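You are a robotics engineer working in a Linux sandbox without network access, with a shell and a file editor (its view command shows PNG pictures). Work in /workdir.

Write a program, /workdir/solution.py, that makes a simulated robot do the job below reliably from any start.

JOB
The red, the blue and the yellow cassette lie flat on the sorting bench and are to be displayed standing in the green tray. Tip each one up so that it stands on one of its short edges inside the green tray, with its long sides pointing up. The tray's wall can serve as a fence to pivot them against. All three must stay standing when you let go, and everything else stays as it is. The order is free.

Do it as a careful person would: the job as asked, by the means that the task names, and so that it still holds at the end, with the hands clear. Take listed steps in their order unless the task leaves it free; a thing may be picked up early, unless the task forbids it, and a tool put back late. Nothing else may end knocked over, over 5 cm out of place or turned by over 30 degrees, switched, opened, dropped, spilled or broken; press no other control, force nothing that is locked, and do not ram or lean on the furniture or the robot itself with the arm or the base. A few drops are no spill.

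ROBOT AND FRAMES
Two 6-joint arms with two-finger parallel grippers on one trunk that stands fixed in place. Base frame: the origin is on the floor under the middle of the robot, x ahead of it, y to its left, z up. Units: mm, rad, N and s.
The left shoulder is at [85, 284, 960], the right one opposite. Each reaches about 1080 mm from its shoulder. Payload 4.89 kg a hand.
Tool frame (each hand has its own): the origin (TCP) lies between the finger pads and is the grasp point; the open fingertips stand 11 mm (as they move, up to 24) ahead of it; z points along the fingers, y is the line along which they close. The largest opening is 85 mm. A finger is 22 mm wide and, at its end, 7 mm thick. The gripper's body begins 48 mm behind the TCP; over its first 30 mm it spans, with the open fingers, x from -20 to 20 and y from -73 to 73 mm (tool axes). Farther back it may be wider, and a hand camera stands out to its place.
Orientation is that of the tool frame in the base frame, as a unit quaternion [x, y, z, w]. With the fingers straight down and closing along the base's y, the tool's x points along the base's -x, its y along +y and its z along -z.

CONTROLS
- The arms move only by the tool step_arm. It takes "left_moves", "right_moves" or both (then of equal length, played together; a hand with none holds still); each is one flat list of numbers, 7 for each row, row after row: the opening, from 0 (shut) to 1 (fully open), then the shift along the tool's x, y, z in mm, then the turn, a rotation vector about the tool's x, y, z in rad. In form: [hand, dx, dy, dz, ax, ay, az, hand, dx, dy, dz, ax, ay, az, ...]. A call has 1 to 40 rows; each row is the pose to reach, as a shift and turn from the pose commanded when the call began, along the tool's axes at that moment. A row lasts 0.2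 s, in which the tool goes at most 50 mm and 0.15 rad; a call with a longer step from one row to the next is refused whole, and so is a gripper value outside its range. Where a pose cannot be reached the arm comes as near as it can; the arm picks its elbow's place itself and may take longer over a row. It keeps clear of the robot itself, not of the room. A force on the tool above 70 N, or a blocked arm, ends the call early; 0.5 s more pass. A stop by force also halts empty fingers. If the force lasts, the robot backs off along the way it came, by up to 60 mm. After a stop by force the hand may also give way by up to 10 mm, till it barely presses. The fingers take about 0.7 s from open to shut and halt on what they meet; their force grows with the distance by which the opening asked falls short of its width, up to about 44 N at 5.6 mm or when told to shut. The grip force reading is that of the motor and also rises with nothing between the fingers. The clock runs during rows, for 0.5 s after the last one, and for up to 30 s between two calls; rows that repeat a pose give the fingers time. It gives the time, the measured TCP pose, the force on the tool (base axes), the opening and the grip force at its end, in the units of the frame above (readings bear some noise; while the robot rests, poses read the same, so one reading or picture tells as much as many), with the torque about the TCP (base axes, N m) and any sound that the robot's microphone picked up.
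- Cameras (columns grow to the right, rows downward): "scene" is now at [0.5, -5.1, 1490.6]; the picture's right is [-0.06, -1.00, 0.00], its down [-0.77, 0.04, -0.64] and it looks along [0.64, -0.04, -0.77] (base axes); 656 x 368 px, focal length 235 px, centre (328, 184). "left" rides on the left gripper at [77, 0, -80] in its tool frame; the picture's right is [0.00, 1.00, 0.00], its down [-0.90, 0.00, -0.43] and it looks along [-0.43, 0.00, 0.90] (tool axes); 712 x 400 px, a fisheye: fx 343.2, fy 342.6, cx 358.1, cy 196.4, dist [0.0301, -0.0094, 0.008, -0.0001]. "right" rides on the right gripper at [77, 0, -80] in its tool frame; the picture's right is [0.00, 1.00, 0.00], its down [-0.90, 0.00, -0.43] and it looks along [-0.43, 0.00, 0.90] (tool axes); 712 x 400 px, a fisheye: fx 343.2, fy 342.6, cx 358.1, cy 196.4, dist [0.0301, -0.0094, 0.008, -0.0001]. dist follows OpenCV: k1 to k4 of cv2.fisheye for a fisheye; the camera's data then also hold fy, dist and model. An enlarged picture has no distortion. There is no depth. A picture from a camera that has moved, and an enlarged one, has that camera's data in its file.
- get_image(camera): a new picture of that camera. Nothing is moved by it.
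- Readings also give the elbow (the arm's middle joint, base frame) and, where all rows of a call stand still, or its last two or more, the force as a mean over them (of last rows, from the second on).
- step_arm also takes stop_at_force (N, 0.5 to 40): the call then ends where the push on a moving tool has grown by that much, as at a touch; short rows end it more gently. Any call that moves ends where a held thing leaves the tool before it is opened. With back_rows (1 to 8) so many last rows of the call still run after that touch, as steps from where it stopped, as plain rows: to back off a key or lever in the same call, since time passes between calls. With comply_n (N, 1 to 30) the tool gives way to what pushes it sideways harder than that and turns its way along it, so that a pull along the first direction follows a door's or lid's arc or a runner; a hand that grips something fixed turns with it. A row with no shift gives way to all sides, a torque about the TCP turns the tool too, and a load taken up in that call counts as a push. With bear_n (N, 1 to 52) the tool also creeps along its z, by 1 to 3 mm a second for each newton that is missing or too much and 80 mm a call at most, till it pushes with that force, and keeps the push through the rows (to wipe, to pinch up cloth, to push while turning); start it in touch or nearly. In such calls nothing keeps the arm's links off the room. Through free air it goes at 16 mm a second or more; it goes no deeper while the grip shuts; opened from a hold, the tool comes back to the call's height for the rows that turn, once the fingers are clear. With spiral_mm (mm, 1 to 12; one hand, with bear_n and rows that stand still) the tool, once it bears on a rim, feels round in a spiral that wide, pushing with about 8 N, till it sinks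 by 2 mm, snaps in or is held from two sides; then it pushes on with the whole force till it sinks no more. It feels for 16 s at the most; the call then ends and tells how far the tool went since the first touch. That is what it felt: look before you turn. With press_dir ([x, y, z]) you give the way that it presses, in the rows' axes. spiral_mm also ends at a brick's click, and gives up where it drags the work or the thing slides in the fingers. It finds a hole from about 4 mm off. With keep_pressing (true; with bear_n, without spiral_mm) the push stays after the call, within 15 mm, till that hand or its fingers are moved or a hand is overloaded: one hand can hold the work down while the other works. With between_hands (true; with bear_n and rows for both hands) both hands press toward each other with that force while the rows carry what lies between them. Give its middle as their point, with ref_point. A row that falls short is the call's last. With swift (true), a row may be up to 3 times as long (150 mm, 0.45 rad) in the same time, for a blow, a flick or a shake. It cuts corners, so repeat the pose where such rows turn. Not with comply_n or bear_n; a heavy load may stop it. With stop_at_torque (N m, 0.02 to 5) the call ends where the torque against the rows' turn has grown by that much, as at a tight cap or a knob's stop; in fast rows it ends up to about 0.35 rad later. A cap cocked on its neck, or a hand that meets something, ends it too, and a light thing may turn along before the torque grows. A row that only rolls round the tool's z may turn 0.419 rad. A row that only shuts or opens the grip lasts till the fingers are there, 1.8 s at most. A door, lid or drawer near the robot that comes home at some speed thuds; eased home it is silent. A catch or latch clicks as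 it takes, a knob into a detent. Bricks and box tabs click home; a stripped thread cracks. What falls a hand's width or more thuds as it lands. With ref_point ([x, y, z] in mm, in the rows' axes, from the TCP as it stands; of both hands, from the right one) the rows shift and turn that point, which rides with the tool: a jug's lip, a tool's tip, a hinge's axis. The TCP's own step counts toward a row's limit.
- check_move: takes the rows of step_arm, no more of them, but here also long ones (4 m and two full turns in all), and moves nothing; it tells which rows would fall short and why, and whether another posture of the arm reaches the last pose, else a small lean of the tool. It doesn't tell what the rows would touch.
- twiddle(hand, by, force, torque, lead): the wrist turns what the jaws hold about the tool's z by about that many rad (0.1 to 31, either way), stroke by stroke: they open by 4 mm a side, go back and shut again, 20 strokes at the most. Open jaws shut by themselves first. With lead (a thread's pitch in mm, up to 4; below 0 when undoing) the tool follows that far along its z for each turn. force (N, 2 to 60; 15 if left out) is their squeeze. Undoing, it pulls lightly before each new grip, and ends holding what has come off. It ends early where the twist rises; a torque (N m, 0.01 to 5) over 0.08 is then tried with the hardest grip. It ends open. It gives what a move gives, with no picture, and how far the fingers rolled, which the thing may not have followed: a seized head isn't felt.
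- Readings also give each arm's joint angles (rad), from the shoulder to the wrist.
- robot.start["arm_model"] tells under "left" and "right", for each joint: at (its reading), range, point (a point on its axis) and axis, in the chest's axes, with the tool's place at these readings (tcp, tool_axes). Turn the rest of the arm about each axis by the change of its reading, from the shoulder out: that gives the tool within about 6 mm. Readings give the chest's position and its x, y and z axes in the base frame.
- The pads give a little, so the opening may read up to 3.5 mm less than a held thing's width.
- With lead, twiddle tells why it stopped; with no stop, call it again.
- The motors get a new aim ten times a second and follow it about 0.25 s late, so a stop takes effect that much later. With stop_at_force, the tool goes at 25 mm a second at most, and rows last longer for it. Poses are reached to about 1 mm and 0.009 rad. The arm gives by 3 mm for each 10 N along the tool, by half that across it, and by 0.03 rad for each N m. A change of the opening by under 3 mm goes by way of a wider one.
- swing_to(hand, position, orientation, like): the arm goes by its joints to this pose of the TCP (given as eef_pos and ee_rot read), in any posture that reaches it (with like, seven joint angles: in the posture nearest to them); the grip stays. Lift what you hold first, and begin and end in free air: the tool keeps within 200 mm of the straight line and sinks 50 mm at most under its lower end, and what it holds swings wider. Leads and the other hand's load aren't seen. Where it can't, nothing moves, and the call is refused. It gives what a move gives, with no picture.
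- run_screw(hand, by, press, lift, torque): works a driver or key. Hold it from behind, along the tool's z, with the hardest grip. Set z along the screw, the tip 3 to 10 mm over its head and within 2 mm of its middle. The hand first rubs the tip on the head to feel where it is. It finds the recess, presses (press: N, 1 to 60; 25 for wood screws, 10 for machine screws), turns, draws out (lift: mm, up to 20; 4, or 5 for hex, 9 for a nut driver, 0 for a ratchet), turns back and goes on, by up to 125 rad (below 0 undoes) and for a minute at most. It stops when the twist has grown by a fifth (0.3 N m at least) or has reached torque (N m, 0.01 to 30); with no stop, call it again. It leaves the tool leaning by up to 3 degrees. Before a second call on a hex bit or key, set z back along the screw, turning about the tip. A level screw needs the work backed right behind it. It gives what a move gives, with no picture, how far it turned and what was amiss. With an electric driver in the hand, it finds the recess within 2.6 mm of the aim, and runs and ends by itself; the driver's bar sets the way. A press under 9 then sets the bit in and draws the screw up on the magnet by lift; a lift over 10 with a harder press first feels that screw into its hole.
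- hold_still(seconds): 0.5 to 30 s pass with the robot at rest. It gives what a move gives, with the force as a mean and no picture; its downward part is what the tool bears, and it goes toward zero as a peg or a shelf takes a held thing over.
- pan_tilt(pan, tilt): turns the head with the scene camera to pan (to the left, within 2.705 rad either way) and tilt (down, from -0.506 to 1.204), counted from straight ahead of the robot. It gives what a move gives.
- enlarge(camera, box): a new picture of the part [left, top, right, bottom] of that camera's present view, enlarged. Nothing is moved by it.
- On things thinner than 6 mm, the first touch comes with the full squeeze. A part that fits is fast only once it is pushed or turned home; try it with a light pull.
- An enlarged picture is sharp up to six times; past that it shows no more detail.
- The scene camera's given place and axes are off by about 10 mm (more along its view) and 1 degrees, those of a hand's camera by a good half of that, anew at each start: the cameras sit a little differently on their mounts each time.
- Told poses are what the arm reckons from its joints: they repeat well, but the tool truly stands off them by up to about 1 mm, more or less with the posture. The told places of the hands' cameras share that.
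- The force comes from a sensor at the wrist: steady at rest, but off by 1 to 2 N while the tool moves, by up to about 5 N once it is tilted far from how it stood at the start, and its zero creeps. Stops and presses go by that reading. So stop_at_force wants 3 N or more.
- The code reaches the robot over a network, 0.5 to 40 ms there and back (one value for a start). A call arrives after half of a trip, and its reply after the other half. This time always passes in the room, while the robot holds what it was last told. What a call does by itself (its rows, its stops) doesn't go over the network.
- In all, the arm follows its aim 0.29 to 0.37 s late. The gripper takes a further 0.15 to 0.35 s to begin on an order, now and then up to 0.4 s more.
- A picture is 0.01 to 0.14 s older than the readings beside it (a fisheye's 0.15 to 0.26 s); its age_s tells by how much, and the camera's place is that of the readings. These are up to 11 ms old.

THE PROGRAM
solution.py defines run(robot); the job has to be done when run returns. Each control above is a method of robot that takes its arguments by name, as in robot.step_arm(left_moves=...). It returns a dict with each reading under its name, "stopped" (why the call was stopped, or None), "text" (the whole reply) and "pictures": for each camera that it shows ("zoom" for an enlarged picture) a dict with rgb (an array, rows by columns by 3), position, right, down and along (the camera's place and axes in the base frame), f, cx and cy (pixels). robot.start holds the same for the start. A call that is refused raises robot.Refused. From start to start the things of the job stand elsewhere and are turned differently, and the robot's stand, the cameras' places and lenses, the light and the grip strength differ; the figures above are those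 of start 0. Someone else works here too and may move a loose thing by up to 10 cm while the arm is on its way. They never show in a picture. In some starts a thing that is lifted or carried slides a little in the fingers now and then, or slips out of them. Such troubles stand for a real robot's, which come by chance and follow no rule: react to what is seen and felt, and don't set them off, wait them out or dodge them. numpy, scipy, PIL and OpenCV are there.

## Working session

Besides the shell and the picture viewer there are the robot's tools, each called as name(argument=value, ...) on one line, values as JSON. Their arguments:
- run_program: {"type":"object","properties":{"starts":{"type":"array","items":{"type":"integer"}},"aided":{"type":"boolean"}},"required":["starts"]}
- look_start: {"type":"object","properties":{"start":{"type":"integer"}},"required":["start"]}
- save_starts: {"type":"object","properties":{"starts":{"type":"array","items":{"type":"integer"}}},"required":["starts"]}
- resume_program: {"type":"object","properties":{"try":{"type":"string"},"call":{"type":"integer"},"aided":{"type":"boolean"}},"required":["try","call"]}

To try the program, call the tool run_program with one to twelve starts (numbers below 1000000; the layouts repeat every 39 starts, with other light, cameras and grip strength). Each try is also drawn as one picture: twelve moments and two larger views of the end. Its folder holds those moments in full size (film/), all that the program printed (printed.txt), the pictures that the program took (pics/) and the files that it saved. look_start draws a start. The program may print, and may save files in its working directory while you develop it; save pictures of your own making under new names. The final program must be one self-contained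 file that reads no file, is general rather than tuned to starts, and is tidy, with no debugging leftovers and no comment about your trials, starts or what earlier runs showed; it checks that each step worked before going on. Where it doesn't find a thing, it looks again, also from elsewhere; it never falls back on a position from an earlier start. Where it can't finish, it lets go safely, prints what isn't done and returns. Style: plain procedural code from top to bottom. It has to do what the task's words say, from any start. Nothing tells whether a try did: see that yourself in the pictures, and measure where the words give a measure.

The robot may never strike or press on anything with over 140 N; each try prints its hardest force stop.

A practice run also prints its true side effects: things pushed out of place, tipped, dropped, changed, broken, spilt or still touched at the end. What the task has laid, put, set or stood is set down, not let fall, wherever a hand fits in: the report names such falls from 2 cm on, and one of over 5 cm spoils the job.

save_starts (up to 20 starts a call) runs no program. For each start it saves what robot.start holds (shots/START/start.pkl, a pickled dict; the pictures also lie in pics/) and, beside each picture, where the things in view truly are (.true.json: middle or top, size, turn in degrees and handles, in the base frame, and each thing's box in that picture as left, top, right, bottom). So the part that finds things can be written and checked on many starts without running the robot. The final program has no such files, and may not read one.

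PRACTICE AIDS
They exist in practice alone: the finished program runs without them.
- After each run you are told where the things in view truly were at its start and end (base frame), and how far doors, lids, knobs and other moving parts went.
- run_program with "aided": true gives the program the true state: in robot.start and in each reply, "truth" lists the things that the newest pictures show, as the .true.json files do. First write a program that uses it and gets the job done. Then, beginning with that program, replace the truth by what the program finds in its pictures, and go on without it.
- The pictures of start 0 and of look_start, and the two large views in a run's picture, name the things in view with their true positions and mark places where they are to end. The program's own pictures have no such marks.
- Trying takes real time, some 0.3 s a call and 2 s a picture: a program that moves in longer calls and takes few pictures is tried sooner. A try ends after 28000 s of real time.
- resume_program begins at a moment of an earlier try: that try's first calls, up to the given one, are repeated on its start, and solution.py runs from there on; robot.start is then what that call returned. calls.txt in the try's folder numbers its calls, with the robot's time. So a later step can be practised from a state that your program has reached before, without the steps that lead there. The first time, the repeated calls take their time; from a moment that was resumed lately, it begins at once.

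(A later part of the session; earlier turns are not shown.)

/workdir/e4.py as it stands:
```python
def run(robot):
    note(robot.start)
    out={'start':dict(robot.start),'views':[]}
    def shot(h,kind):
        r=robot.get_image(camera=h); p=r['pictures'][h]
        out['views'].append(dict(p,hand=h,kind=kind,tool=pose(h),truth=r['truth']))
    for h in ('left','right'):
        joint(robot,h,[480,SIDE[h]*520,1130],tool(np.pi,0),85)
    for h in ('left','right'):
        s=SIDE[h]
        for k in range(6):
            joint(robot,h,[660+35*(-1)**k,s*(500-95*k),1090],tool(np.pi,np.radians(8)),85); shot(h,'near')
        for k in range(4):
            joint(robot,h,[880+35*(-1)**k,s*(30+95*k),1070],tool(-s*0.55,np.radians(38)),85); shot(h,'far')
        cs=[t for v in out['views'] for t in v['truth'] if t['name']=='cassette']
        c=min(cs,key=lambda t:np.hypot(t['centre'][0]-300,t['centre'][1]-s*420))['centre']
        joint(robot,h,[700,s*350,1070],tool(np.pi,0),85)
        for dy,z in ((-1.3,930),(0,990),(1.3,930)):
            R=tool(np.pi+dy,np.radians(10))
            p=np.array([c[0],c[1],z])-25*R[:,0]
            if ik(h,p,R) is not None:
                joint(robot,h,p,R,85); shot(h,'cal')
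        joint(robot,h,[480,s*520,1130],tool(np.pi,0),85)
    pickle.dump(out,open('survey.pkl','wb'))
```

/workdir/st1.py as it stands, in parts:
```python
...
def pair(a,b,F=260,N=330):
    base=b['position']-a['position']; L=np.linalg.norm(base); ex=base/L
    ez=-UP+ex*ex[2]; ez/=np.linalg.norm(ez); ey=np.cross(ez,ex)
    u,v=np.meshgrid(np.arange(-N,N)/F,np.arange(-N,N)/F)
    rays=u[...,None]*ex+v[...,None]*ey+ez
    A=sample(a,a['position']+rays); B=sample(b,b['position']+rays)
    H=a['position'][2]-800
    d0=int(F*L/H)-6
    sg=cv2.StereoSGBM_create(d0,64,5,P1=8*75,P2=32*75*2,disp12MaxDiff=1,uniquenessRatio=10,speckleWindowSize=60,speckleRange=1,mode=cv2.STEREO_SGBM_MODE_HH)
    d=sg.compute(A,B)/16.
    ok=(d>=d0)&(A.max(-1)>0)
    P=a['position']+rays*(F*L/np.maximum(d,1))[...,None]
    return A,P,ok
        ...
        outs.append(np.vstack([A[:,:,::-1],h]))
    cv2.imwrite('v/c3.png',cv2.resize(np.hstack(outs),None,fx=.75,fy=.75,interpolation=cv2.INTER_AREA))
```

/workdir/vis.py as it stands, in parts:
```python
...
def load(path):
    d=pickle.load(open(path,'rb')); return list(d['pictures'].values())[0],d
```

```bash
cd /workdir && mkdir -p src && cat > src/p1.py <<'E'
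"""Stand the three cassettes on a short edge in the green tray.

The hand cameras survey the bench for the cassettes, the tray and the height of everything else.
A cassette is gripped across its width, near one end, with a leaning hand, turned upright and set
down in the tray. One that lies out of reach or hemmed in is first slid to a better place under
the fingertips. Units: mm, rad, N. Poses are 4 x 4 matrices in the base frame.
"""
import itertools

import cv2
import numpy as np
from scipy import fft, ndimage
from scipy.spatial.transform import Rotation

BENCH = 800.0
TRAY_FLOOR = BENCH + 4
TRAY = np.array([110.0, 100.0, 25.0])      # half sizes
CASSETTE = np.array([50.0, 32.0, 6.0])     # half sizes; z points out of the label
COLOURS = ("red", "yellow", "blue")
SIDE = {"left": 1, "right": -1}
OPEN = 85.0
UP = np.array([0.0, 0.0, 1.0])


# ---------------------------------------------------------------- geometry

def frame(position=(0, 0, 0), turn=(0, 0, 0)):
    """Pose from a position and a rotation vector or matrix."""
    pose = np.eye(4)
    turn = np.asarray(turn, float)
    pose[:3, :3] = turn if turn.ndim == 2 else cv2.Rodrigues(turn)[0]
    pose[:3, 3] = position
    return pose


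def inverse(pose):
    return np.linalg.inv(pose)


def apply(pose, points):
    return np.asarray(points, float) @ pose[:3, :3].T + pose[:3, 3]


def shifted(pose, by):
    return frame(by) @ pose


def yaw_of(pose):
    return np.arctan2(pose[1, 0], pose[0, 0])


def turn_between(a, b):
    """Rotation vector from pose a to pose b, in a's axes."""
    return Rotation.from_matrix(a[:3, :3].T @ b[:3, :3]).as_rotvec()


def gap_between(a, b):
    """Distance and angle between two poses."""
    return np.linalg.norm(a[:3, 3] - b[:3, 3]), np.linalg.norm(turn_between(a, b))


def hand_pose(position, yaw, lean):
    """Fingers down, the camera's side toward yaw and lifted by lean."""
    return frame(position, UP * yaw) @ frame(turn=(0, -lean, 0)) @ frame(turn=(np.pi, 0, 0))


def fingertip(opening):
    """How far the fingertips stand ahead of the TCP."""
    return np.sqrt(57.5 ** 2 - (37 - (OPEN - opening) / 2) ** 2) - 33


def gripper_balls(opening):
    """The hand as balls (x, y, z, radius) in the tool frame; the first 16 are the finger pads."""
    tip, half = fingertip(opening), opening / 2
    balls = [(x, s * (half + 3.5), tip - z, 6) for z in (6, 15, 24, 33) for x in (-5, 5) for s in (-1, 1)]
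    for s in (-1, 1):
        balls += [(0, s * (half + 14), tip - 47, 17), (0, s * (half / 2 + 35), -58, 18),
                  (0, s * 55, -76, 19), (0, s * 20, -68, 24)]
    balls += [(82, -6, -94, 20), (82, 6, -94, 20), (55, 0, -110, 12), (-43, 0, -95, 23)]
    balls += [(0, 0, z, 39) for z in (-118, -145, -175, -205)] + [(0, 0, -242, 44), (0, 0, -270, 42)]
    return np.array(balls, float)

E
cat > src/p2.py <<'E'

# ---------------------------------------------------------------- pictures

def make_view(picture, hand, tool, opening, mount):
    """A hand camera's picture with its channels and a mask of what the fingers leave free."""
    told = frame(picture["position"], np.column_stack([picture[k] for k in ("right", "down", "along")]))
    rgb = np.ascontiguousarray(picture["rgb"])
    soft = cv2.GaussianBlur(rgb.astype(np.float32), (0, 0), 0.7)
    green = (soft[..., 1] - np.maximum(soft[..., 0], soft[..., 2])) / (soft.max(-1) + 25)
    view = dict(picture, rgb=rgb, hand=hand, tool=tool, told=told, pose=told @ mount,
                channels=np.dstack([soft.max(-1), soft.min(-1), 20 + 900 * np.clip(green, 0, 0.2)]))
    free = np.zeros(rgb.shape[:2], np.uint8)
    free[3:-3, 3:-3] = 1
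    rows, columns = np.indices(free.shape)
    free[np.hypot(columns - view["cx"], rows - view["cy"]) > 1.1 * view["f"]] = 0
    balls = gripper_balls(opening)[:24]
    centres = apply(tool, balls[:, :3])
    reach = np.linalg.norm(centres - view["pose"][:3, 3], axis=1)
    for (u, v), radius in zip(project(view, centres), view["f"] * (balls[:, 3] + 6) / reach):
        cv2.circle(free, (int(u), int(v)), int(radius), 0, -1)
    view["free"] = free
    return view


def project(view, points, camera=None):
    """Pixel of each point in a fisheye view."""
    camera = view["pose"] if camera is None else camera
    x, y, z = np.moveaxis((points - camera[:3, 3]) @ camera[:3, :3], -1, 0)
    r = np.hypot(x, y) + 1e-9
    t = np.arctan2(r, z)
    k = view["dist"]
    scale = t * (1 + t ** 2 * (k[0] + t ** 2 * (k[1] + t ** 2 * (k[2] + t ** 2 * k[3])))) / r
    return np.stack([view["cx"] + view["f"] * x * scale, view["cy"] + view["fy"] * y * scale], -1) - 0.5


def sample(image, pixels):
    grid = pixels.astype(np.float32).reshape(-1, pixels.shape[-2], 2)
    values = cv2.remap(image, grid, None, cv2.INTER_LINEAR)
    return values.reshape(pixels.shape[:-1] + image.shape[2:])


def hide_box(view, pose, half):
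    """Take a box out of the view's free part."""
    corners = apply(pose, np.array(list(itertools.product((-1, 0, 1), repeat=3))) * (half + 3))
    cv2.fillConvexPoly(view["free"], cv2.convexHull(project(view, corners).astype(np.int32)), 0)


# ---------------------------------------------------------------- edge models
# A model has a row (x, y, z, nx, ny, channel) for each edge point; n points to the darker side.
# Channels: 0 brightest colour, 1 whiteness, 2 greenness.

def rectangle_edges(half_x, low, high, step, channel):
    rows = []
    for x in np.linspace(-half_x, half_x, int(2 * half_x / step) + 2)[1:-1]:
        rows += [(x, low, 0, 0, -1, channel), (x, high, 0, 0, 1, channel)]
    for y in np.linspace(low, high, int((high - low) / step) + 2)[1:-1]:
        rows += [(-half_x, y, 0, -1, 0, channel), (half_x, y, 0, 1, 0, channel)]
    return np.array(rows, float)


def label_edges():
    """Coloured label, white title strip, black window and its two white hubs."""
    rows = [*rectangle_edges(46.4, -14.8, 28.1, 4, 0), *rectangle_edges(43.2, 14.6, 26.1, 4, 1)]
    for x in np.linspace(-22, 22, 12):
        rows += [(x, -7.1, 0, 0, 1, 0), (x, 8.9, 0, 0, -1, 0)]
    for angle in np.arange(0.5, 12) * np.pi / 6:
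        c, s = np.cos(angle), np.sin(angle)
        rows += [(x + 6 * c, 1 + 6 * s, 0, c, s, 1) for x in (-22, 22)]
        rows.append((23 * np.sign(c) + 8 * c, 0.9 + 8 * s, 0, -c, -s, 0))
    return np.array(rows) + (0, 0, CASSETTE[2], 0, 0, 0)


LABEL = label_edges()
SHELL = rectangle_edges(CASSETTE[0] - 0.3, 0.3 - CASSETTE[1], CASSETTE[1] - 0.3, 3, 0) * (1, 1, 1, -1, -1, 1)
RIM = rectangle_edges(TRAY[0], -TRAY[1], TRAY[1], 10, 2)


def silhouette(edges, half_height, eye):
    """The outline of a flat box as seen from eye (in the box's frame)."""
    edges = edges.copy()
    outward = edges[:, 3:5] * np.sign((edges[:, :2] * edges[:, 3:5]).sum(1))[:, None]
    side_shows = ((eye[:2] - edges[:, :2]) * outward).sum(1) > 0
    edges[:, 2] = np.where(side_shows, -1, 1) * np.sign(eye[2]) * half_height
    return edges


def edges_of(kind, pose, view):
    """The edge model of the tray, or of the face that a cassette turns to the view."""
    eye = apply(inverse(pose), view["pose"][:3, 3])
    if kind == "tray":
        return silhouette(RIM, TRAY[2], eye)
    return LABEL if eye[2] > 0 else silhouette(SHELL, CASSETTE[2] - 1, eye)


def seek_edges(view, pose, edges, reach):
    """Search across each model edge, up to reach pixels either way, for a step from light to dark."""
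    across = np.column_stack([edges[:, 3:5], np.zeros(len(edges))])
    at = project(view, apply(pose, edges[:, :3]))
    tangent = project(view, apply(pose, edges[:, :3] + np.cross(UP, across))) - at
    normal = tangent[:, ::-1] * (1, -1) / (np.linalg.norm(tangent, axis=1, keepdims=True) + 1e-9)
    normal *= np.sign(((project(view, apply(pose, edges[:, :3] + across)) - at) * normal).sum(1))[:, None]
    steps = np.arange(-reach - 1.5, reach + 1.6, 0.5)
    line = at[:, None] + steps[:, None] * normal[:, None]
    index = np.arange(len(edges))
    profile = sample(view["channels"], line)[index, :, edges[:, 5].astype(int)]
    fall = profile[:, :-4] - profile[:, 4:]
    best = 1 + np.argmax((fall * np.exp(-0.5 * (steps[2:-2] / reach) ** 2))[:, 1:-1], axis=1)
    before, peak, after = fall[index, best - 1], fall[index, best], fall[index, best + 1]
    offset = steps[best + 2] + 0.25 * np.clip((after - before) / np.maximum(2 * peak - before - after, 1e-6), -1, 1)
    shown = sample(view["free"], line).min(1) > 0
    found = shown & (peak > 5 + 0.06 * profile[index, best]) & (peak >= np.maximum(before, after))
    return at + offset[:, None] * normal, normal, offset, shown, found


def support(view, kind, pose):
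    """Share of the model in view, and the share of that which lies on edges in the picture."""
    _, _, offset, shown, found = seek_edges(view, pose, edges_of(kind, pose, view), 3)
    return shown.mean(), (found & (abs(offset) < (2.5 if kind == "tray" else 1.3))).sum() / max(shown.sum(), 1)


def fit_edges(sightings, spread, reaches):
    """Fit numbers x, each expected within its spread of zero, so that the models lie on the edges.

    sightings(x) lists (view, camera pose, kind, thing's pose).
    """
    spread = np.asarray(spread, float)
    x = np.zeros(len(spread))
    for reach in reaches:
        matches = []
        for view, camera, kind, pose in sightings(x):
            edges = edges_of(kind, pose, view)
            pixel, normal, _, _, found = seek_edges(dict(view, pose=camera), pose, edges, reach)
            matches.append((edges[found, :3], pixel[found], normal[found]))

        def misfit(numbers):
            return np.concatenate([((project(view, apply(pose, points), camera) - pixel) * normal).sum(1)
                                   for (view, camera, _, pose), (points, pixel, normal)
                                   in zip(sightings(numbers), matches)])

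        error = misfit(x)
        slope = np.column_stack([(misfit(x + step) - error) * 1e3 for step in np.diag(spread * 1e-3)])
        change = np.zeros(len(x))
        for scale in np.geomspace(reach, max(0.2 * reach, 0.6), 5):
            weighted = slope.T / (1 + ((error + slope @ change) / scale) ** 2) ** 2
            change = -np.linalg.solve(weighted @ slope + np.eye(len(x)), weighted @ error + x / spread)
        x = x + change * spread
    return x


def slid(pose, x):
    """The pose moved over a level surface by x = (dx, dy, turn about its middle)."""
    return frame(pose[:3, 3] + (x[0], x[1], 0), UP * x[2]) @ frame(turn=pose[:3, :3])


def fit_level(views, kind, pose, reaches=(8, 5, 3, 2, 2)):
    return slid(pose, fit_edges(lambda x: [(v, v["pose"], kind, slid(pose, x)) for v in views], (10, 10, 0.2), reaches))


# ---------------------------------------------------------------- finding things

def lying(x, y, yaw, level, face_up=True):
    return frame((x, y, level + CASSETTE[2]), UP * yaw) @ frame(turn=(0 if face_up else np.pi, 0, 0))


def match_level(view, edges, height, count):
    """The best places (x, y, yaw) of an edge model on a level plane, by gradient directions."""
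    size, cell = 288, 2.5
    eye, along = view["pose"][:3, 3], view["pose"][:3, 2]
    middle = eye[:2] + along[:2] * (eye[2] - height) / max(-along[2], 0.5)
    axis = (np.arange(size) - size / 2) * cell
    x, y = np.meshgrid(middle[0] + axis, middle[1] + axis, indexing="ij")
    pixels = project(view, np.dstack([x, y, np.full_like(x, height)]))
    free = cv2.erode(sample(view["free"], pixels), np.ones((3, 3)))
    top = cv2.GaussianBlur(sample(view["channels"], pixels), (0, 0), 0.7)
    spectra = []
    for channel in (0, 1):
        gx, gy = np.gradient(top[..., channel])
        field = -(gx + 1j * gy) * free / (np.hypot(gx, gy) + 2 + 0.04 * top[..., channel])
        spectra.append(fft.fft2(field.astype(np.complex64)))
    yaws = np.radians(np.arange(0, 360, 5))
    scores = []
    for yaw in yaws:
        cells = (edges[:, 0] + 1j * edges[:, 1]) * np.exp(1j * yaw) / cell
        normals = (edges[:, 3] + 1j * edges[:, 4]) * np.exp(1j * yaw)
        model = np.zeros((2, size, size), np.complex64)
        np.add.at(model, (edges[:, 5].astype(int), np.rint(cells.real).astype(int), np.rint(cells.imag).astype(int)),
                  normals / len(edges))
        scores.append(fft.ifft2((np.array(spectra) * fft.fft2(model).conj()).sum(0)).real)
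    best, which = np.max(scores, 0), np.argmax(scores, 0)
    peaks = np.argwhere(best == ndimage.maximum_filter(best, 17))
    peaks = sorted(map(tuple, peaks), key=lambda p: -best[p])[:count]
    return [(x[p], y[p], yaws[which[p]]) for p in peaks if best[p] > 0.25]


def label_colour(view, pose):
    """Name of the label's colour, measured against its white strip."""
    along = np.linspace(-40, 40, 21)
    paint, white = (sample(view["rgb"], project(view, apply(pose, [(x, y, CASSETTE[2]) for x in along]))) + 1.0
                    for y in (-11, 24))
    paint = np.log(paint / np.percentile(white, 70, axis=0))
    paint = np.median(paint - paint.mean(1, keepdims=True), axis=0)
    hues = np.array([(0.82, -0.41, -0.41), (0.45, 0.36, -0.81), (-0.7, 0.0, 0.7)])
    return COLOURS[np.argmax(hues @ paint)]


def find_labels(views, level=BENCH):
    """Cassettes that lie label up: {colour: (pose, the views that show it)}."""
    groups = []
    for view in views:
        for place in match_level(view, LABEL, level + 2 * CASSETTE[2], 3):
            pose = fit_level([view], "cassette", lying(*place, level), (4, 3, 2, 2))
            shown, share = support(view, "cassette", pose)
            if shown > 0.6 and share > 0.6:
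                group = next((g for g in groups if gap_between(g[-1][0], pose)[0] < 25), None)
                if group is None:
                    groups.append(group := [])
                group.append((pose, view, shown * share, label_colour(view, pose)))
    found = {}
    for group in groups:
        colour = max(COLOURS, key=lambda c: sum(g[2] for g in group if g[3] == c))
        found[colour] = max(group, key=lambda g: g[2])[0], [g[1] for g in group]
    return found


def find_tray(views, near=None):
    """The tray's pose, searched round near or round the largest green patch; None if unsure."""
    if near is None:
        x, y = np.mgrid[350:1300:8.0, -800:800:8.0]
        pixels = [project(v, np.dstack([x, y, np.full_like(x, BENCH + 30)])) for v in views]
        free = [sample(v["free"], p) for v, p in zip(views, pixels)]
        green = sum(f * (sample(v["channels"], p)[..., 2] > 110) for v, p, f in zip(views, pixels, free))
        patch = ndimage.uniform_filter(green / (np.sum(free, 0) + 0.5), 25)
        peak = np.unravel_index(np.argmax(patch), patch.shape)
        near, span, yaws = frame((x[peak], y[peak], BENCH + TRAY[2])), 48, np.arange(0, 180, 6)
    else:
        span, yaws = 120, np.arange(-36, 37, 6)
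    views = [v for v in views if support(v, "tray", near)[0] > 0.2]
    if not views:
        return None
    shifts = np.array(list(itertools.product(np.arange(-span, span + 1, 12.0), repeat=2))) @ np.eye(2, 3)
    guesses = []
    for yaw in np.radians(yaws):
        pose = slid(near, (0, 0, yaw))
        score = 0
        for view in views:
            edges = edges_of("tray", pose, view)[::2]
            for inset, sign in ((-9, 1), (9, -1)):
                points = apply(pose, edges[:, :3] + inset * edges[:, 3:5] @ np.eye(2, 3))
                pixels = project(view, points + shifts[:, None])
                green = sample(view["channels"], pixels)[..., 2] > 80
                score = score + sign * ((green - 0.5) * sample(view["free"], pixels)).sum(1)
        guesses.append((score.max(), shifted(pose, shifts[np.argmax(score)])))
    guess = max(guesses, key=lambda g: g[0])[1]
    fits = [fit_level(views, "tray", slid(guess, (0, 0, turn)), (14, 10, 6, 4, 3)) for turn in (0, np.pi / 2)]
    shares = [np.mean([support(v, "tray", pose)[1] for v in views]) for pose in fits]
    return fits[np.argmax(shares)], max(shares)


def calibrate(things):
    """How each hand camera sits on its mount, from things (kind, pose, views) seen from many sides."""
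    def mounts(x):
        return {hand: frame(x[6 * i:6 * i + 3], x[6 * i + 3:6 * i + 6]) for i, hand in enumerate(SIDE)}

    def sightings(x):
        mount = mounts(x)
        poses = [slid(pose, x[12 + 3 * i:15 + 3 * i]) for i, (_, pose, _) in enumerate(things)]
        return [(view, view["told"] @ mount[view["hand"]], kind, pose)
                for (kind, _, views), pose in zip(things, poses) for view in views]

    spread = [2, 2, 2, 0.004, 0.004, 0.004] * 2 + [10, 10, 0.1] * len(things)
    return mounts(fit_edges(sightings, spread, (14, 10, 7, 5, 3, 2, 2)))

E
cat > t1.py <<'E'
import pickle,sys,time,json
exec(open('src/p1.py').read()+open('src/p2.py').read())
np.set_printoptions(precision=1,suppress=True,linewidth=200)
def getviews(s):
    d=pickle.load(open(f'runs/007_start{s}/survey.pkl','rb'))
    V=[make_view(v,v['hand'],frame(v['tool'][0],v['tool'][1]),85,np.eye(4)) for v in d['views']]
    T={}
    for v in V:
        for t in v['truth']:
            if 'centre' in t: T[(t['name'],tuple(t['centre']))]=t
    return V,list(T.values())
def err(pose,T,name):
    t=min((t for t in T if t['name']==name),key=lambda t:np.linalg.norm(t['centre']-pose[:3,3]))
    return np.r_[pose[:2,3]-t['centre'][:2],(np.degrees(yaw_of(pose))-t['yaw']+90)%180-90]
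if __name__=='__main__':
  for s in map(int,sys.argv[1:]):
    V,T=getviews(s); S=[v for v in V if v['kind']!='cal']
    t=time.time(); F=find_labels(S); t1=time.time(); tray,sh=find_tray(S); t2=time.time()
    print(s,{c:(err(p,T,'cassette'),len(vs)) for c,(p,vs) in F.items()},'tray',err(tray,T,'tray'),round(sh,2),round(t1-t,1),round(t2-t1,1))
    things=[('cassette',p,vs) for p,vs in F.values()]+[('tray',tray,[v for v in S if support(v,'tray',tray)[0]>0.3])]
    M=calibrate(things)
    print('   mounts',[np.r_[m[:3,3],np.degrees(turn_between(np.eye(4),m))] for m in M.values()],round(time.time()-t2,1))
    for mode in (0,1):
        out=[]
        for v in V:
            if mode: v['pose']=v['told']@M[v['hand']]
            if v['kind']=='cal':
                p=min((p for p,_ in F.values()),key=lambda p:gap_between(p,v['tool'])[0])
                p=fit_level([v],'cassette',p,(16,12,8,5,3,2,2)); out.append(f"{err(p,T,'cassette')[:2]}{support(v,'cassette',p)[1]:.2f}")
        print('   ',*out)
    print('    tray',err(find_tray(S)[0],T,'tray'))
E
python3 t1.py 0 3 4 8 10 20 21 30 31 37
```

```text
0 {'red': (array([-8.3,  1.9, -1.2]), 3), 'yellow': (array([ 0. , -3.5, -0.1]), 9), 'blue': (array([ 4.7, -9. ,  0. ]), 1)} tray [-3.1  4.6 -0.5] 0.45 6.0 0.9
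   mounts [array([-6.7,  5. , -3.3, -0.4, -0. ,  0.2]), array([-0.6, -1.4, -1.3,  0.1, -0.2, -0.2])] 0.5
    [-7.4  1.2]0.19 [-4.7  6.2]0.44 [-5.8 -6.5]0.33 [-0.2  0.1]0.59 [0.3 2. ]0.61 [ 5.9 -8.2]0.13
    [ 0.9 -0.6]0.27 [ 2.1 -1.1]0.54 [ 1.7 -0.9]0.48 [  6.3 -10.6]0.13 [-2.   0.3]0.62 [0.7 1. ]0.57
    tray [ 2.2  4.8 -0.5]
3 {'red': (array([  3. , -21.7,  -0.3]), 10), 'blue': (array([5.9, 8.1, 0.6]), 3), 'yellow': (array([8.4, 8.3, 0.1]), 7)} tray [13.7 -5.8 89.9] 0.35 5.5 0.9
   mounts [array([ 7.3,  0.1,  5.4, -0.2,  0.7,  0.3]), array([ 5.5,  5.9, -8.2,  0.6, -0.4, -0.1])] 0.6
    [  5.6 -20.6]0.06 [  0.3 -13.5]0.53 [  6.2 -21.4]0.20 [1.7 3.9]0.15 [2.5 0.5]0.23
    [ -4.1 -19.8]0.15 [ -4.5 -19.2]0.18 [ -4.5 -16.3]0.22 [2.4 1. ]0.56 [-0.1  2.7]0.44
    tray [ 4.9 -0.9 -0.1]
4 {'red': (array([ 5.7,  5.2, -0.5]), 9), 'yellow': (array([-7. , -4. , -0.1]), 6), 'blue': (array([ 3.8,  1.2, -0.8]), 5)} tray [ 2.1  7.1 -0. ] 0.35 5.7 0.6
   mounts [array([ 3.7,  1.9, -5.4,  0.4,  0.2,  0.3]), array([ 0.1, -0.7,  4.6,  0.4, -0. , -0.6])] 0.4
    [-4.4 -0.2]0.38 [ 1.1 -3.7]0.37 [ 3.9 -2.2]0.34 [-1.8 -1.1]0.93 [0.5 0.7]0.73 [-0.4  2.9]0.73
    [1.3 1.7]0.56 [0.1 0.2]0.55 [-0.4 -0.7]0.49 [-2.4  1.9]0.65 [-1.4  1.4]0.69 [-0.6  2.3]0.57
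    tray [ 1.1  2.9 -0.3]
8 {'red': (array([-6.3, 12.6,  0.3]), 9), 'blue': (array([ -5.9, -16.2,  -0.8]), 1), 'yellow': (array([ -0.2, -13.4,  -0.5]), 7)} tray [-4.9  6.8 -0.4] 0.34 4.7 0.6
   mounts [array([-8.1,  2.7,  4. , -0.4, -0.3, -0.1]), array([ 0.6, -0. , -2.2,  0.2, -0.4, -0.2])] 0.4
    [-8.4 11. ]0.16 [-6.4 10.1]0.65 [-10.9  16.7]0.40 [ -3.4 -11.1]0.15 [ -4.9 -21.9]0.18 [ -5.6 -12.4]0.16
    [-0.6  2.1]0.45 [-1.4 -0. ]0.64 [-1.  18.7]0.38 [ -5.3 -24.3]0.17 [ -6.3 -23.8]0.16 [ -4.7 -13.9]0.16
    tray [-4.9  4.3 -0.4]
10 {'red': (array([-7.9, -1. ,  0.5]), 5), 'yellow': (array([5.6, 0. , 0.4]), 9), 'blue': (array([ 3.1, -4.9,  0.1]), 6)} tray [ 5.9 -5.6 -0.3] 0.37 4.4 0.6
   mounts [array([ 5.8,  0.4, -2.2, -0.3, -0.5,  0.5]), array([ 0.1, -1.8,  6.8,  0. , -0.6, -0.3])] 0.7
    [-5.1  2.6]0.34 [-4.5 -4.4]0.53 [ 3.8 -5.4]0.52 [3.9 0.2]0.80 [-0.   3.3]0.72 [-4.3 -0.4]0.55
    [-0.9  2.5]0.37 [-3.6 -0.3]0.57 [-0. -3.]0.63 [1.7 2.1]0.63 [-1.1  1.5]0.63 [-2.1 -0.8]0.52
    tray [ 0.5 -4.4 -0.3]
20 {'red': (array([ 5.4, -7.1, -0.5]), 6), 'blue': (array([ 0.4,  5.6, -0.7]), 8), 'yellow': (array([  2.8, -11.4,  -0.1]), 5)} tray [ 2.2 -7.1  0.3] 0.29 4.5 0.6
   mounts [array([-1.5,  5.4,  3.2, -0.4,  0.6,  0. ]), array([-1.9,  1.7,  3.9,  0.4, -0.8, -0.2])] 0.4
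    [ 7.8 -8.7]0.13 [-8.2 -2.7]0.44 [-2.4 -8.7]0.57 [ 6.1 -0.2]0.90 [1.7 5.2]0.78 [-4.4  2.4]0.67
    [ 0.5 -0.4]0.41 [-0.9 -1.5]0.50 [-1.7 -1.9]0.53 [ 1.3 -1.6]0.65 [ 1.1 -0.3]0.63 [1.4 2.1]0.55
    tray [ 1.4 -4.4  0. ]
21 {'red': (array([0.8, 4.9, 0.3]), 4), 'blue': (array([  1.3, -10. ,  -0.8]), 9), 'yellow': (array([-4.3, -9.1, -0.9]), 9)} tray [-1.  -1.9 -0.1] 0.45 5.2 0.8
   mounts [array([-0.6,  0.7, -9.2,  0. ,  0.3, -0.5]), array([ 5.1,  2.8, -3.9,  0.1,  0.2, -0.4])] 0.5
    [ 1.5 -5.3]0.13 [-1.3  0.1]0.47 [ 1.  -6.3]0.13 [-6.4 -7.4]0.09 [-2.2 -6.8]0.52 [ 6.  -5.4]0.37
    [-0.4 -6.3]0.12 [-2.  -0.2]0.61 [ 0.6 -3.8]0.20 [-0.8  0.2]0.64 [-0.7 -1.6]0.55 [ 1.1 -2.8]0.45
    tray [ 1.4  3.2 -0.1]
30 {'red': (array([-3.6, -6.5, -0.3]), 4), 'blue': (array([ 3.4,  3.3, -0.7]), 9), 'yellow': (array([ 6.9,  0.5, -1.2]), 8)} tray [ 1.6 -1.8  0.1] 0.42 4.6 0.7
   mounts [array([ 5. ,  4.2,  6.5,  0.3,  0.5, -0.3]), array([ 0.6,  2.5, -8.6, -0. , -0.2,  0.1])] 0.6
    [-8.8  2.8]0.23 [-5.3 -8.1]0.51 [ 2.6 -6.5]0.22 [-0.2  3. ]0.35 [-2.9  0.4]0.44 [-2.2 -3.5]0.37
    [-1.4  2.6]0.19 [-1.4 -1.8]0.52 [ 1.  -2.1]0.52 [-0.3  0.1]0.68 [-0.7  0.1]0.51 [-0.8 -1. ]0.38
    tray [0.8 5.  0.4]
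31 {'red': (array([ 2.5, 12.4, -1. ]), 6), 'yellow': (array([-0.3, -0.8, -0.7]), 6), 'blue': (array([-3.9, -0.1, -0.7]), 8)} tray [ 4.1 11.2 -0. ] 0.37 4.1 0.6
   mounts [array([ 0.1, -2.1, -7.9,  0.4,  0.3,  0.6]), array([ 2.3,  4.3,  4.5,  0.2, -0.2, -0.8])] 0.4
    [ 3.5 14.5]0.12 [7.7 4.6]0.17 [2.3 5.3]0.38 [-1.2  3.5]0.76 [-2.6  0.6]0.76 [ 0.4 -0.9]0.72
    [ 1.7 13.4]0.21 [ 1.6 -0.2]0.69 [2.7 8.7]0.10 [ 0.8 -0.3]0.64 [2.1 1.9]0.66 [0.8 4.4]0.62
    tray [1.7 3.5 0.3]
37 {'red': (array([-0.5, -1.8, -0.2]), 5), 'yellow': (array([ 1.1,  1.6, -1. ]), 6), 'blue': (array([-0.8, -1.9, -0.3]), 5)} tray [ 3.6  3.5 -0. ] 0.41 4.7 0.9
   mounts [array([-2.1,  1.2,  2.5, -0. ,  0.4, -0.2]), array([ 2.6,  0.9,  0.8, -0. , -0.3, -0.3])] 0.6
    [-2.9  0.1]0.47 [-1.  -3.1]0.62 [ 2.4 -1.3]0.55 [-1.4  0.7]0.71 [ 1.  -1.5]0.72 [4.4 1.7]0.60
    [-2.3 -0.5]0.35 [ 0.4 -3.8]0.63 [ 3.1 -0.5]0.48 [0.5 0. ]0.68 [ 2.3 -0.1]0.76 [3.2 3.2]0.56
    tray [1.5 1.4 0. ]
```

```bash
cd /workdir && cat > t2.py <<'E'
from t1 import *
def draw(v,kind,pose,im,k):
    e=edges_of(kind,pose,v); px,n,off,shown,found=seek_edges(v,pose,e,3)
    at=project(v,apply(pose,e[:,:3]))
    for a,o,s,f in zip(at,off,shown,found):
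        if s: cv2.circle(im,tuple(((a+.5)*k).astype(int)),1,(0,255,0) if f and abs(o)<1.3 else (255,0,255),-1)
if __name__=='__main__':
    V,T=getviews(3); S=[v for v in V if v['kind']!='cal']
    ims=[]
    for v in [V[4],V[7],V[10],V[11]]:
        im=v['rgb'][:,:,::-1].copy(); im[v['free']==0]//=2; k=1.4; im=cv2.resize(im,None,fx=k,fy=k)
        for t in T:
            if t['name'] in('cassette','tray'):
                p=frame(t['centre'],UP*np.radians(t['yaw'])); draw(v,t['name'],p,im,k)
        ims.append(im)
    cv2.imwrite('v/c3.png',np.vstack([np.hstack(ims[:2]),np.hstack(ims[2:])]))
    for v in V[:13]: print((inverse(v['tool'])@v['told'])[:3,3],v['age_s'])
E
python3 t2.py
```

```text
[ 76.7  -0.7 -79.1] 0.225
[ 76.7  -0.6 -79. ] 0.221
[ 76.4  -0.8 -79.4] 0.217
[ 76.6  -0.8 -79.2] 0.213
[ 76.4  -0.9 -79.1] 0.209
[ 76.7  -0.9 -79.4] 0.205
[ 77.2   0.7 -78.9] 0.221
[ 76.8   0.6 -79. ] 0.207
[ 77.    0.5 -79.1] 0.212
[ 76.9   0.5 -79.2] 0.208
[ 76.2  -0.2 -79.4] 0.212
[ 76.5  -0.6 -79. ] 0.224
[ 77.5  -0.3 -79.3] 0.203
```

View /workdir/v/c3.png

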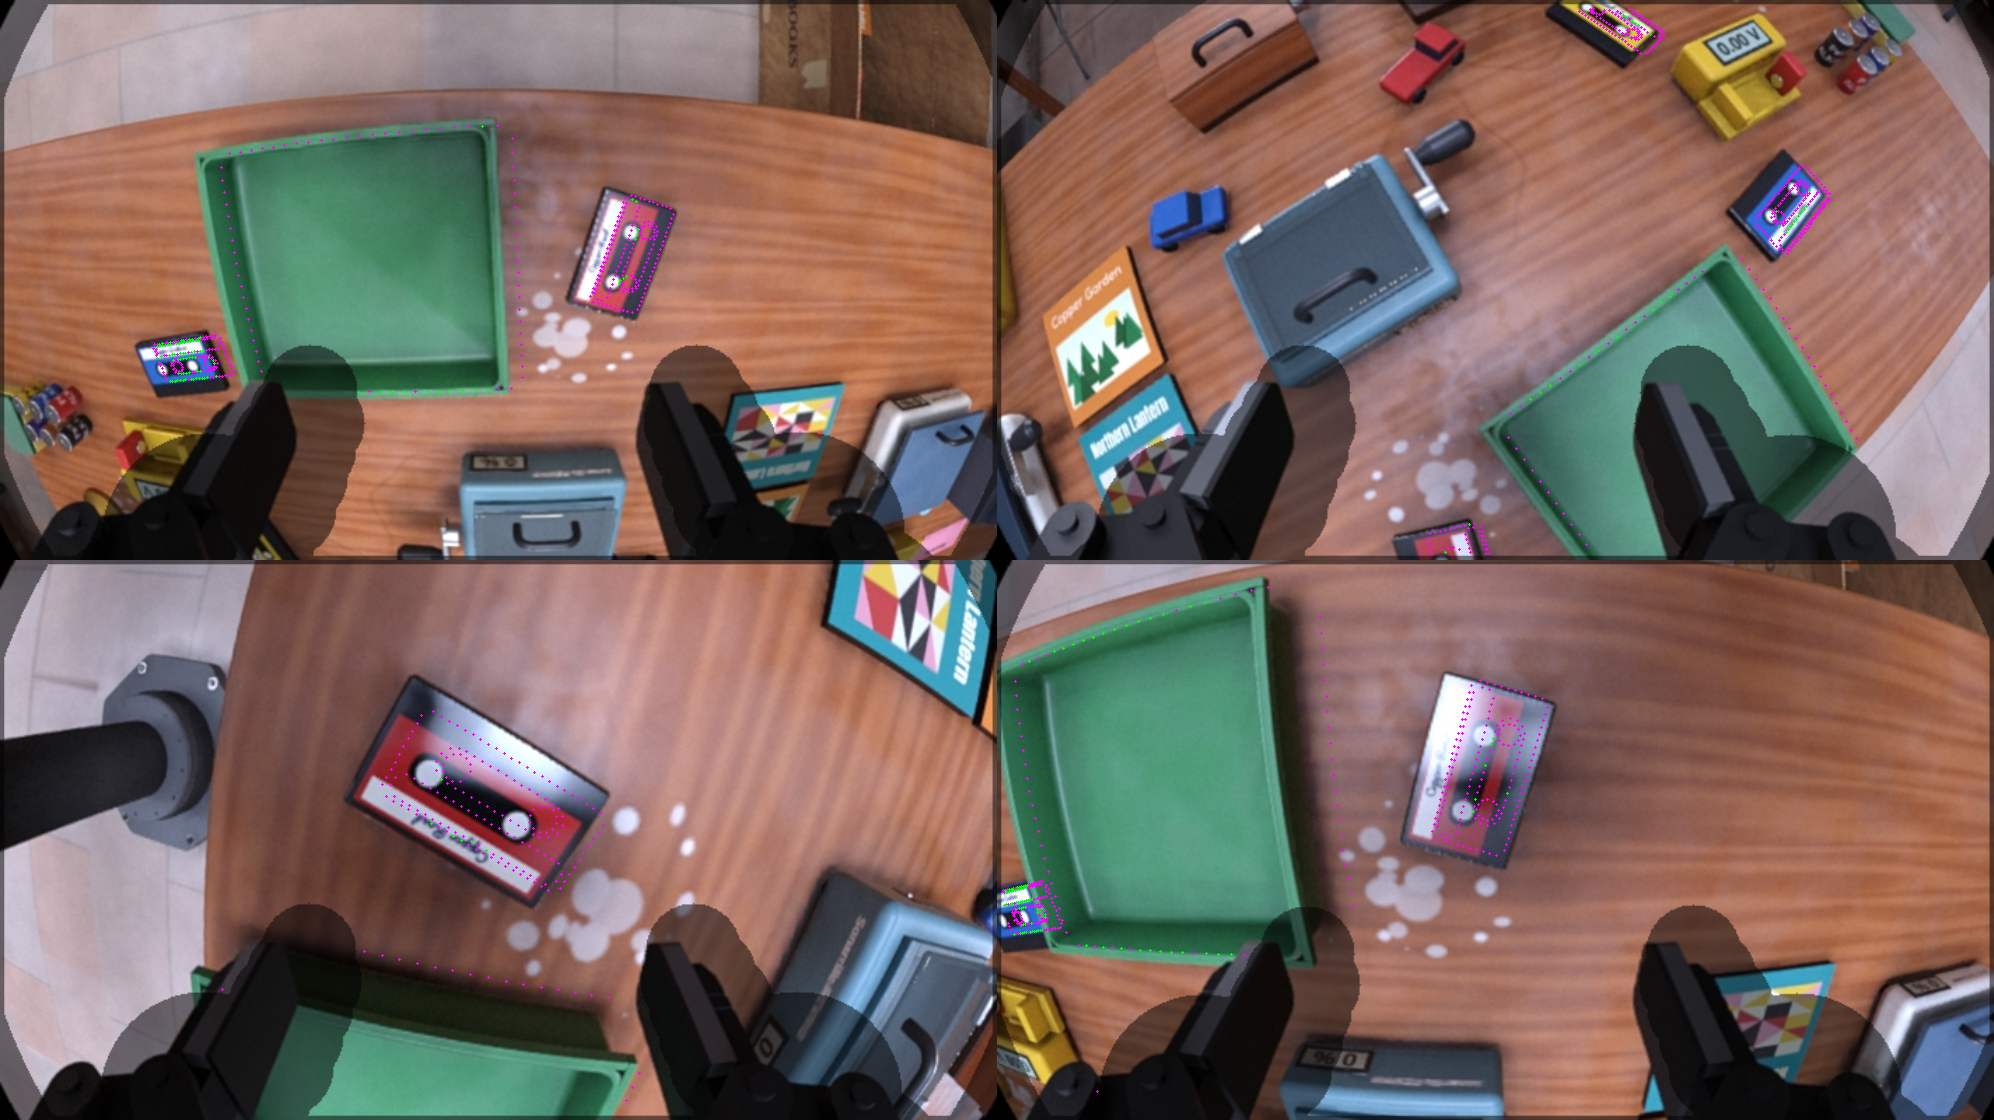

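```bash
cd /workdir && python3 - <<'E'
s=open('src/p2.py').read()
s=s.replace('''    return slid(pose, fit_edges(lambda x: [(v, v["pose"], kind, slid(pose, x)) for v in views], (10, 10, 0.2), reaches))
''','''    return slid(pose, fit_edges(lambda x: [(v, v["pose"], kind, slid(pose, x)) for v in views], (10, 10, 0.2), reaches))


def fit_free(views, pose, spread, reaches):
    """A cassette's pose with all six freedoms; spread is for shifts along and turns about its axes."""
    x = fit_edges(lambda x: [(v, v["pose"], "cassette", pose @ frame(x[:3], x[3:])) for v in views], spread, reaches)
    return pose @ frame(x[:3], x[3:])
''')
i=s.index('def find_labels'); j=s.index('def find_tray')
s=s[:i]+'''def find_labels(views, level=BENCH):
    """Cassettes that lie label up, each as the list of its sightings (view, pose, quality)."""
    groups = []
    for view in views:
        for place in match_level(view, LABEL, level + 2 * CASSETTE[2], 3):
            pose = fit_free([view], lying(*place, level), (5, 5, 6, 0.02, 0.02, 0.1), (4, 4, 3, 2, 2))
            shown, share = support(view, "cassette", pose)
            if shown > 0.7 and share > 0.55:
                group = next((g for g in groups if np.all(np.less(gap_between(g[-1][1], pose), (40, 0.1)))), None)
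                if group is None:
                    groups.append(group := [])
                group.append((view, pose, shown * share))
    return groups


'''+s[j:]
i=s.index('def calibrate')
s=s[:i]+'''def calibrate(groups):
    """How each hand camera sits on its mount, from lying cassettes that were seen from many sides."""
    corners = np.array([(x, y, CASSETTE[2]) for x in (-40, 40) for y in (-14, 26)])
    places = [lying(*group[0][1][:2, 3], yaw_of(group[0][1]), BENCH) for group in groups]
    seen = [[project(view, apply(pose, corners)) for view, pose, _ in group] for group in groups]

    def mounts(x):
        return {hand: frame(5 * x[6 * i:6 * i + 3], 0.007 * x[6 * i + 3:6 * i + 6]) for i, hand in enumerate(SIDE)}

    def misfit(x):
        mount, errors = mounts(x), [x[:12]]
        for i, group in enumerate(groups):
            points = apply(slid(places[i], x[12 + 3 * i:15 + 3 * i]), corners)
            errors += [(project(view, points, view["told"] @ mount[view["hand"]]) - pixels).ravel()
                       for (view, _, _), pixels in zip(group, seen[i])]
        return np.concatenate(errors)

    return mounts(optimize.least_squares(misfit, np.zeros(12 + 3 * len(groups)), loss="soft_l1", f_scale=1.5).x)

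'''
s=s.replace('''    edges[:, 2] = np.where(side_shows, -1, 1) * np.sign(eye[2]) * half_height
''','''    edges[:, 2] = np.where(side_shows, -1, 1) * np.sign(eye[2]) * half_height
    edges[:, :2] -= taper * outward * side_shows[:, None]
''').replace('def silhouette(edges, half_height, eye):','def silhouette(edges, half_height, taper, eye):').replace('silhouette(RIM, TRAY[2], eye)','silhouette(RIM, TRAY[2], TAPER, eye)').replace('silhouette(SHELL, CASSETTE[2] - 1, eye)','silhouette(SHELL, CASSETTE[2] - 1, 0, eye)')
open('src/p2.py','w').write(s+'TAPER=3\n')
s=open('src/p1.py').read().replace('import fft, ndimage','import fft, ndimage, optimize');open('src/p1.py','w').write(s)
s=open('t1.py').read()
s=s[:s.index("if __name__")]+'''if __name__=='__main__':
  for s in map(int,sys.argv[1:]):
    V,T=getviews(s); S=[v for v in V if v['kind']!='cal']
    G=find_labels(S); C=find_labels([v for v in V if v['kind']=='cal'])
    print(s,[(''.join(label_colour(v,p)[0] for v,p,q in g),round(np.mean([q for v,p,q in g]),2)) for g in G])
    M=calibrate(G); M2=calibrate(find_labels(V))
    for m_ in (M,M2): print('   mounts',[np.r_[m[:3,3],np.degrees(turn_between(np.eye(4),m))] for m in m_.values()])
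    out=[]
    for g in C:
        for v,p,q in g:
            if gap_between(p,v['tool'])[0]>200: continue
            p=v['told']@M[v['hand']]@inverse(v['told'])@p
            out.append(f"{np.r_[err(p,T,'cassette')[:2],p[2,3]-806]}{q:.2f}")
    print('   ',*out)
    for v in V: v['pose']=v['told']@M2[v['hand']]
    tr,sh=find_tray(S)
    print('    tray',err(tr,T,'tray'),sh)
    pickle.dump(M2,open(f'runs/007_start{s}/mount.pkl','wb'))
'''
open('t1.py','w').write(s)
E
python3 t1.py 0 3 4 8 10 20 21 30 31 37
```

```text
0 [('rrrr', np.float64(0.82)), ('yyyyyyyyy', np.float64(0.84)), ('bbbbbbbb', np.float64(0.82))]
   mounts [array([-4.3,  8.3, -7. ,  0.1, -0.5,  0.1]), array([ 0.6,  0.2, -2. ,  0.2, -0.2, -0. ])]
   mounts [array([-4.4,  6.3, -7.5, -0.1, -0.5,  0.2]), array([-0.4,  0.4, -2.4,  0.3, -0.1, -0.1])]
    [ 3.1 -0.9 -1.6]0.72 [ 1.8  1.7 -4.7]0.81 [ 0.9  0.1 -4.2]0.91 [ 0.7  1.8 -5.5]0.85 [-1.1  2.2 -4.8]0.81
    tray [ 3.2  4.5 -0.5] 0.5528413896939494
3 [('rrrrrrrrr', np.float64(0.83)), ('bbbbbbbbbb', np.float64(0.81)), ('yyyyyy', np.float64(0.85))]
   mounts [array([10. , -1.2,  6.8, -0.1,  0.5,  0.3]), array([  3.7,   6.5, -10.1,   0.7,  -0.2,   0.1])]
   mounts [array([ 9.2, -2.5,  5.9, -0.3,  0.6,  0.3]), array([  3.5,   4.7, -10.8,   0.5,  -0.2,   0. ])]
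    [ 1.1 -3.2 -5.9]0.80 [ 0.2  0.7 -5.8]0.60 [ 1.  -1.3 -5.3]0.83 [ 1.   2.5 -5.5]0.68
    tray [ 2.8 -4.  -0.3] 0.49660139243877516
4 [('rrrrrrrrr', np.float64(0.82)), ('yyyyy', np.float64(0.89)), ('bbbb', np.float64(0.87))]
   mounts [array([ 3.9, -1.6, -7.7,  0. ,  0.3,  0.2]), array([ 2. , -1.6,  3.1,  0.4, -0.1, -0.5])]
   mounts [array([ 1.9,  0.9, -8.4,  0.4,  0.6,  0.2]), array([ 0.8, -0.4,  2. ,  0.5,  0. , -0.5])]
    [ 0.7  1.8 -4.6]0.69 [-0.5  0.9 -3.8]0.57 [-1.1  1.1 -4.6]0.89 [-1.7  1.6 -5.6]0.76 [-2.3  1.2 -4.3]0.70
    tray [ 1.7  4.6 -0.4] 0.41266681197177696
8 [('rrrrrrrrr', np.float64(0.87)), ('bbbbbb', np.float64(0.79)), ('yyyyyyy', np.float64(0.85))]
   mounts [array([-7.3,  3.8,  3.7, -0.3, -0.4, -0.1]), array([ 0.2, -1.6, -2.9, -0. , -0.3, -0.2])]
   mounts [array([-7.4,  2.5,  3.4, -0.4, -0.3, -0.2]), array([ 0.8, -2. , -3.8, -0.1, -0.4, -0.2])]
    [-0.1  1.4 -5.1]0.69 [-1.2 -1.1 -4. ]0.97 [-0.1 -0.4 -5.9]0.73 [-0.1  1.  -4.6]0.62
    tray [-5.9  5.1 -0.4] 0.4184087187449466
10 [('rrrrr', np.float64(0.84)), ('yyyyyyyyy', np.float64(0.8)), ('bbbbbb', np.float64(0.86))]
   mounts [array([ 8. ,  0.6, -3.1, -0.4, -0.7,  0.4]), array([-2.9, -1.3,  4.9,  0.1, -0.2, -0.2])]
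   mounts [array([ 9.1,  4.9, -4.6,  0.1, -0.9,  0.3]), array([-4.3,  0.9,  3.6,  0.3,  0. , -0.2])]
    [-2.7  1.  -4.5]0.69 [-1.9 -0.9 -3.8]0.74 [ 0.4 -0.4 -3.5]0.85 [-0.3 -0.5 -4.8]0.70 [-1.  -1.6 -2.9]0.61
    tray [ 4.2 -5.   0.1] 0.5214869092222525
20 [('rrrrrrr', np.float64(0.77)), ('bbbbbbb', np.float64(0.85)), ('yyyyy', np.float64(0.82))]
   mounts [array([ 0.5,  6.3,  3. , -0.4,  0.4, -0.1]), array([-4.5, -0.8,  2.8, -0. , -0.5, -0.3])]
   mounts [array([ 0.1,  7.9,  3.2, -0.1,  0.5, -0.1]), array([-3.4, -2.2,  1.7, -0.2, -0.5, -0.3])]
    [-0.1 -2.2 -3.6]0.92 [ 2.  -1.9 -4.9]0.79 [ 1.8  0.8 -3.8]0.72
    tray [5.1 2.  0.1] 0.40948992405865814
21 [('rrrr', np.float64(0.78)), ('bbbbbbbbbb', np.float64(0.78)), ('yyyyyyyyy', np.float64(0.79))]
   mounts [array([-0.3,  1.6, -9.1,  0.1,  0.3, -0.5]), array([ 6.4,  3.1, -4.8,  0.2,  0. , -0.4])]
   mounts [array([-0.5,  4.1, -8.2,  0.4,  0.3, -0.5]), array([ 6.5,  3.8, -4.4,  0.3,  0.1, -0.3])]
    [-1.6  2.2 -2.2]0.76 [-1.4  0.3 -0.6]0.58 [-0.7  0.2 -1.9]0.75 [-1.2 -1.1 -1.6]0.60
    tray [ 3.  -1.9 -0.1] 0.47886653491388753
30 [('rrrr', np.float64(0.76)), ('bbbbbbbb', np.float64(0.82)), ('yyyyyyyy', np.float64(0.82))]
   mounts [array([ 8.4,  3.1,  3.6,  0.1, -0. , -0.3]), array([ 1.7,  2.4, -9.1, -0. , -0.3,  0.1])]
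   mounts [array([10.2,  5.3,  3.6,  0.4, -0.2, -0.3]), array([ 0.1,  2.7, -8.4,  0. , -0.1,  0.1])]
    [-0.1 -0.9 -2.2]0.60 [ 0.1 -0.6 -2.1]0.74
    tray [0.7 4.8 0.2] 0.6327668474385214
31 [('rrrrrrr', np.float64(0.81)), ('r', np.float64(0.51)), ('bbbbbbbb', np.float64(0.79)), ('yyyyy', np.float64(0.85))]
   mounts [array([ 2. , -5.1, -9.5,  0.1,  0. ,  0.6]), array([ 0.4,  3.3,  3.7,  0.1,  0.1, -0.8])]
   mounts [array([  1.6,  -4.3, -10.5,   0.2,   0.1,   0.7]), array([ 0.8,  1.2,  2.5, -0.2,  0.1, -0.8])]
    [ 1.5 -1.1 -5.4]0.84 [ 2.3  0.1 -6.6]0.77 [ 0.8  0.8 -5.6]0.86 [ 0.2 -0.4 -3.1]0.82 [ 1.6  0.6 -4.6]0.80 [ 1.3  3.1 -3.8]0.77
    tray [ 5.5 -0.5  0.5] 0.45404163365644123
37 [('rrrrr', np.float64(0.86)), ('yyyyy', np.float64(0.89)), ('bbbbb', np.float64(0.9))]
   mounts [array([ 1.6,  0.6,  0.5,  0. ,  0.1, -0.2]), array([ 3.8, -0.3, -1.4, -0.1, -0.2, -0.2])]
   mounts [array([ 4. , -0.1, -0.6, -0.2, -0.2, -0.3]), array([ 4.6, -1.1, -2. , -0.2, -0.4, -0.2])]
    [ 0.4 -0.9 -3.6]0.62 [ 1.   0.3 -1.3]0.58 [ 1.2 -0.4 -3. ]0.87 [ 1.5  0.3 -3.8]0.75 [ 1.6  1.8 -2.8]0.63
    tray [1.1 5.4 0.1] 0.4736171062557898
```

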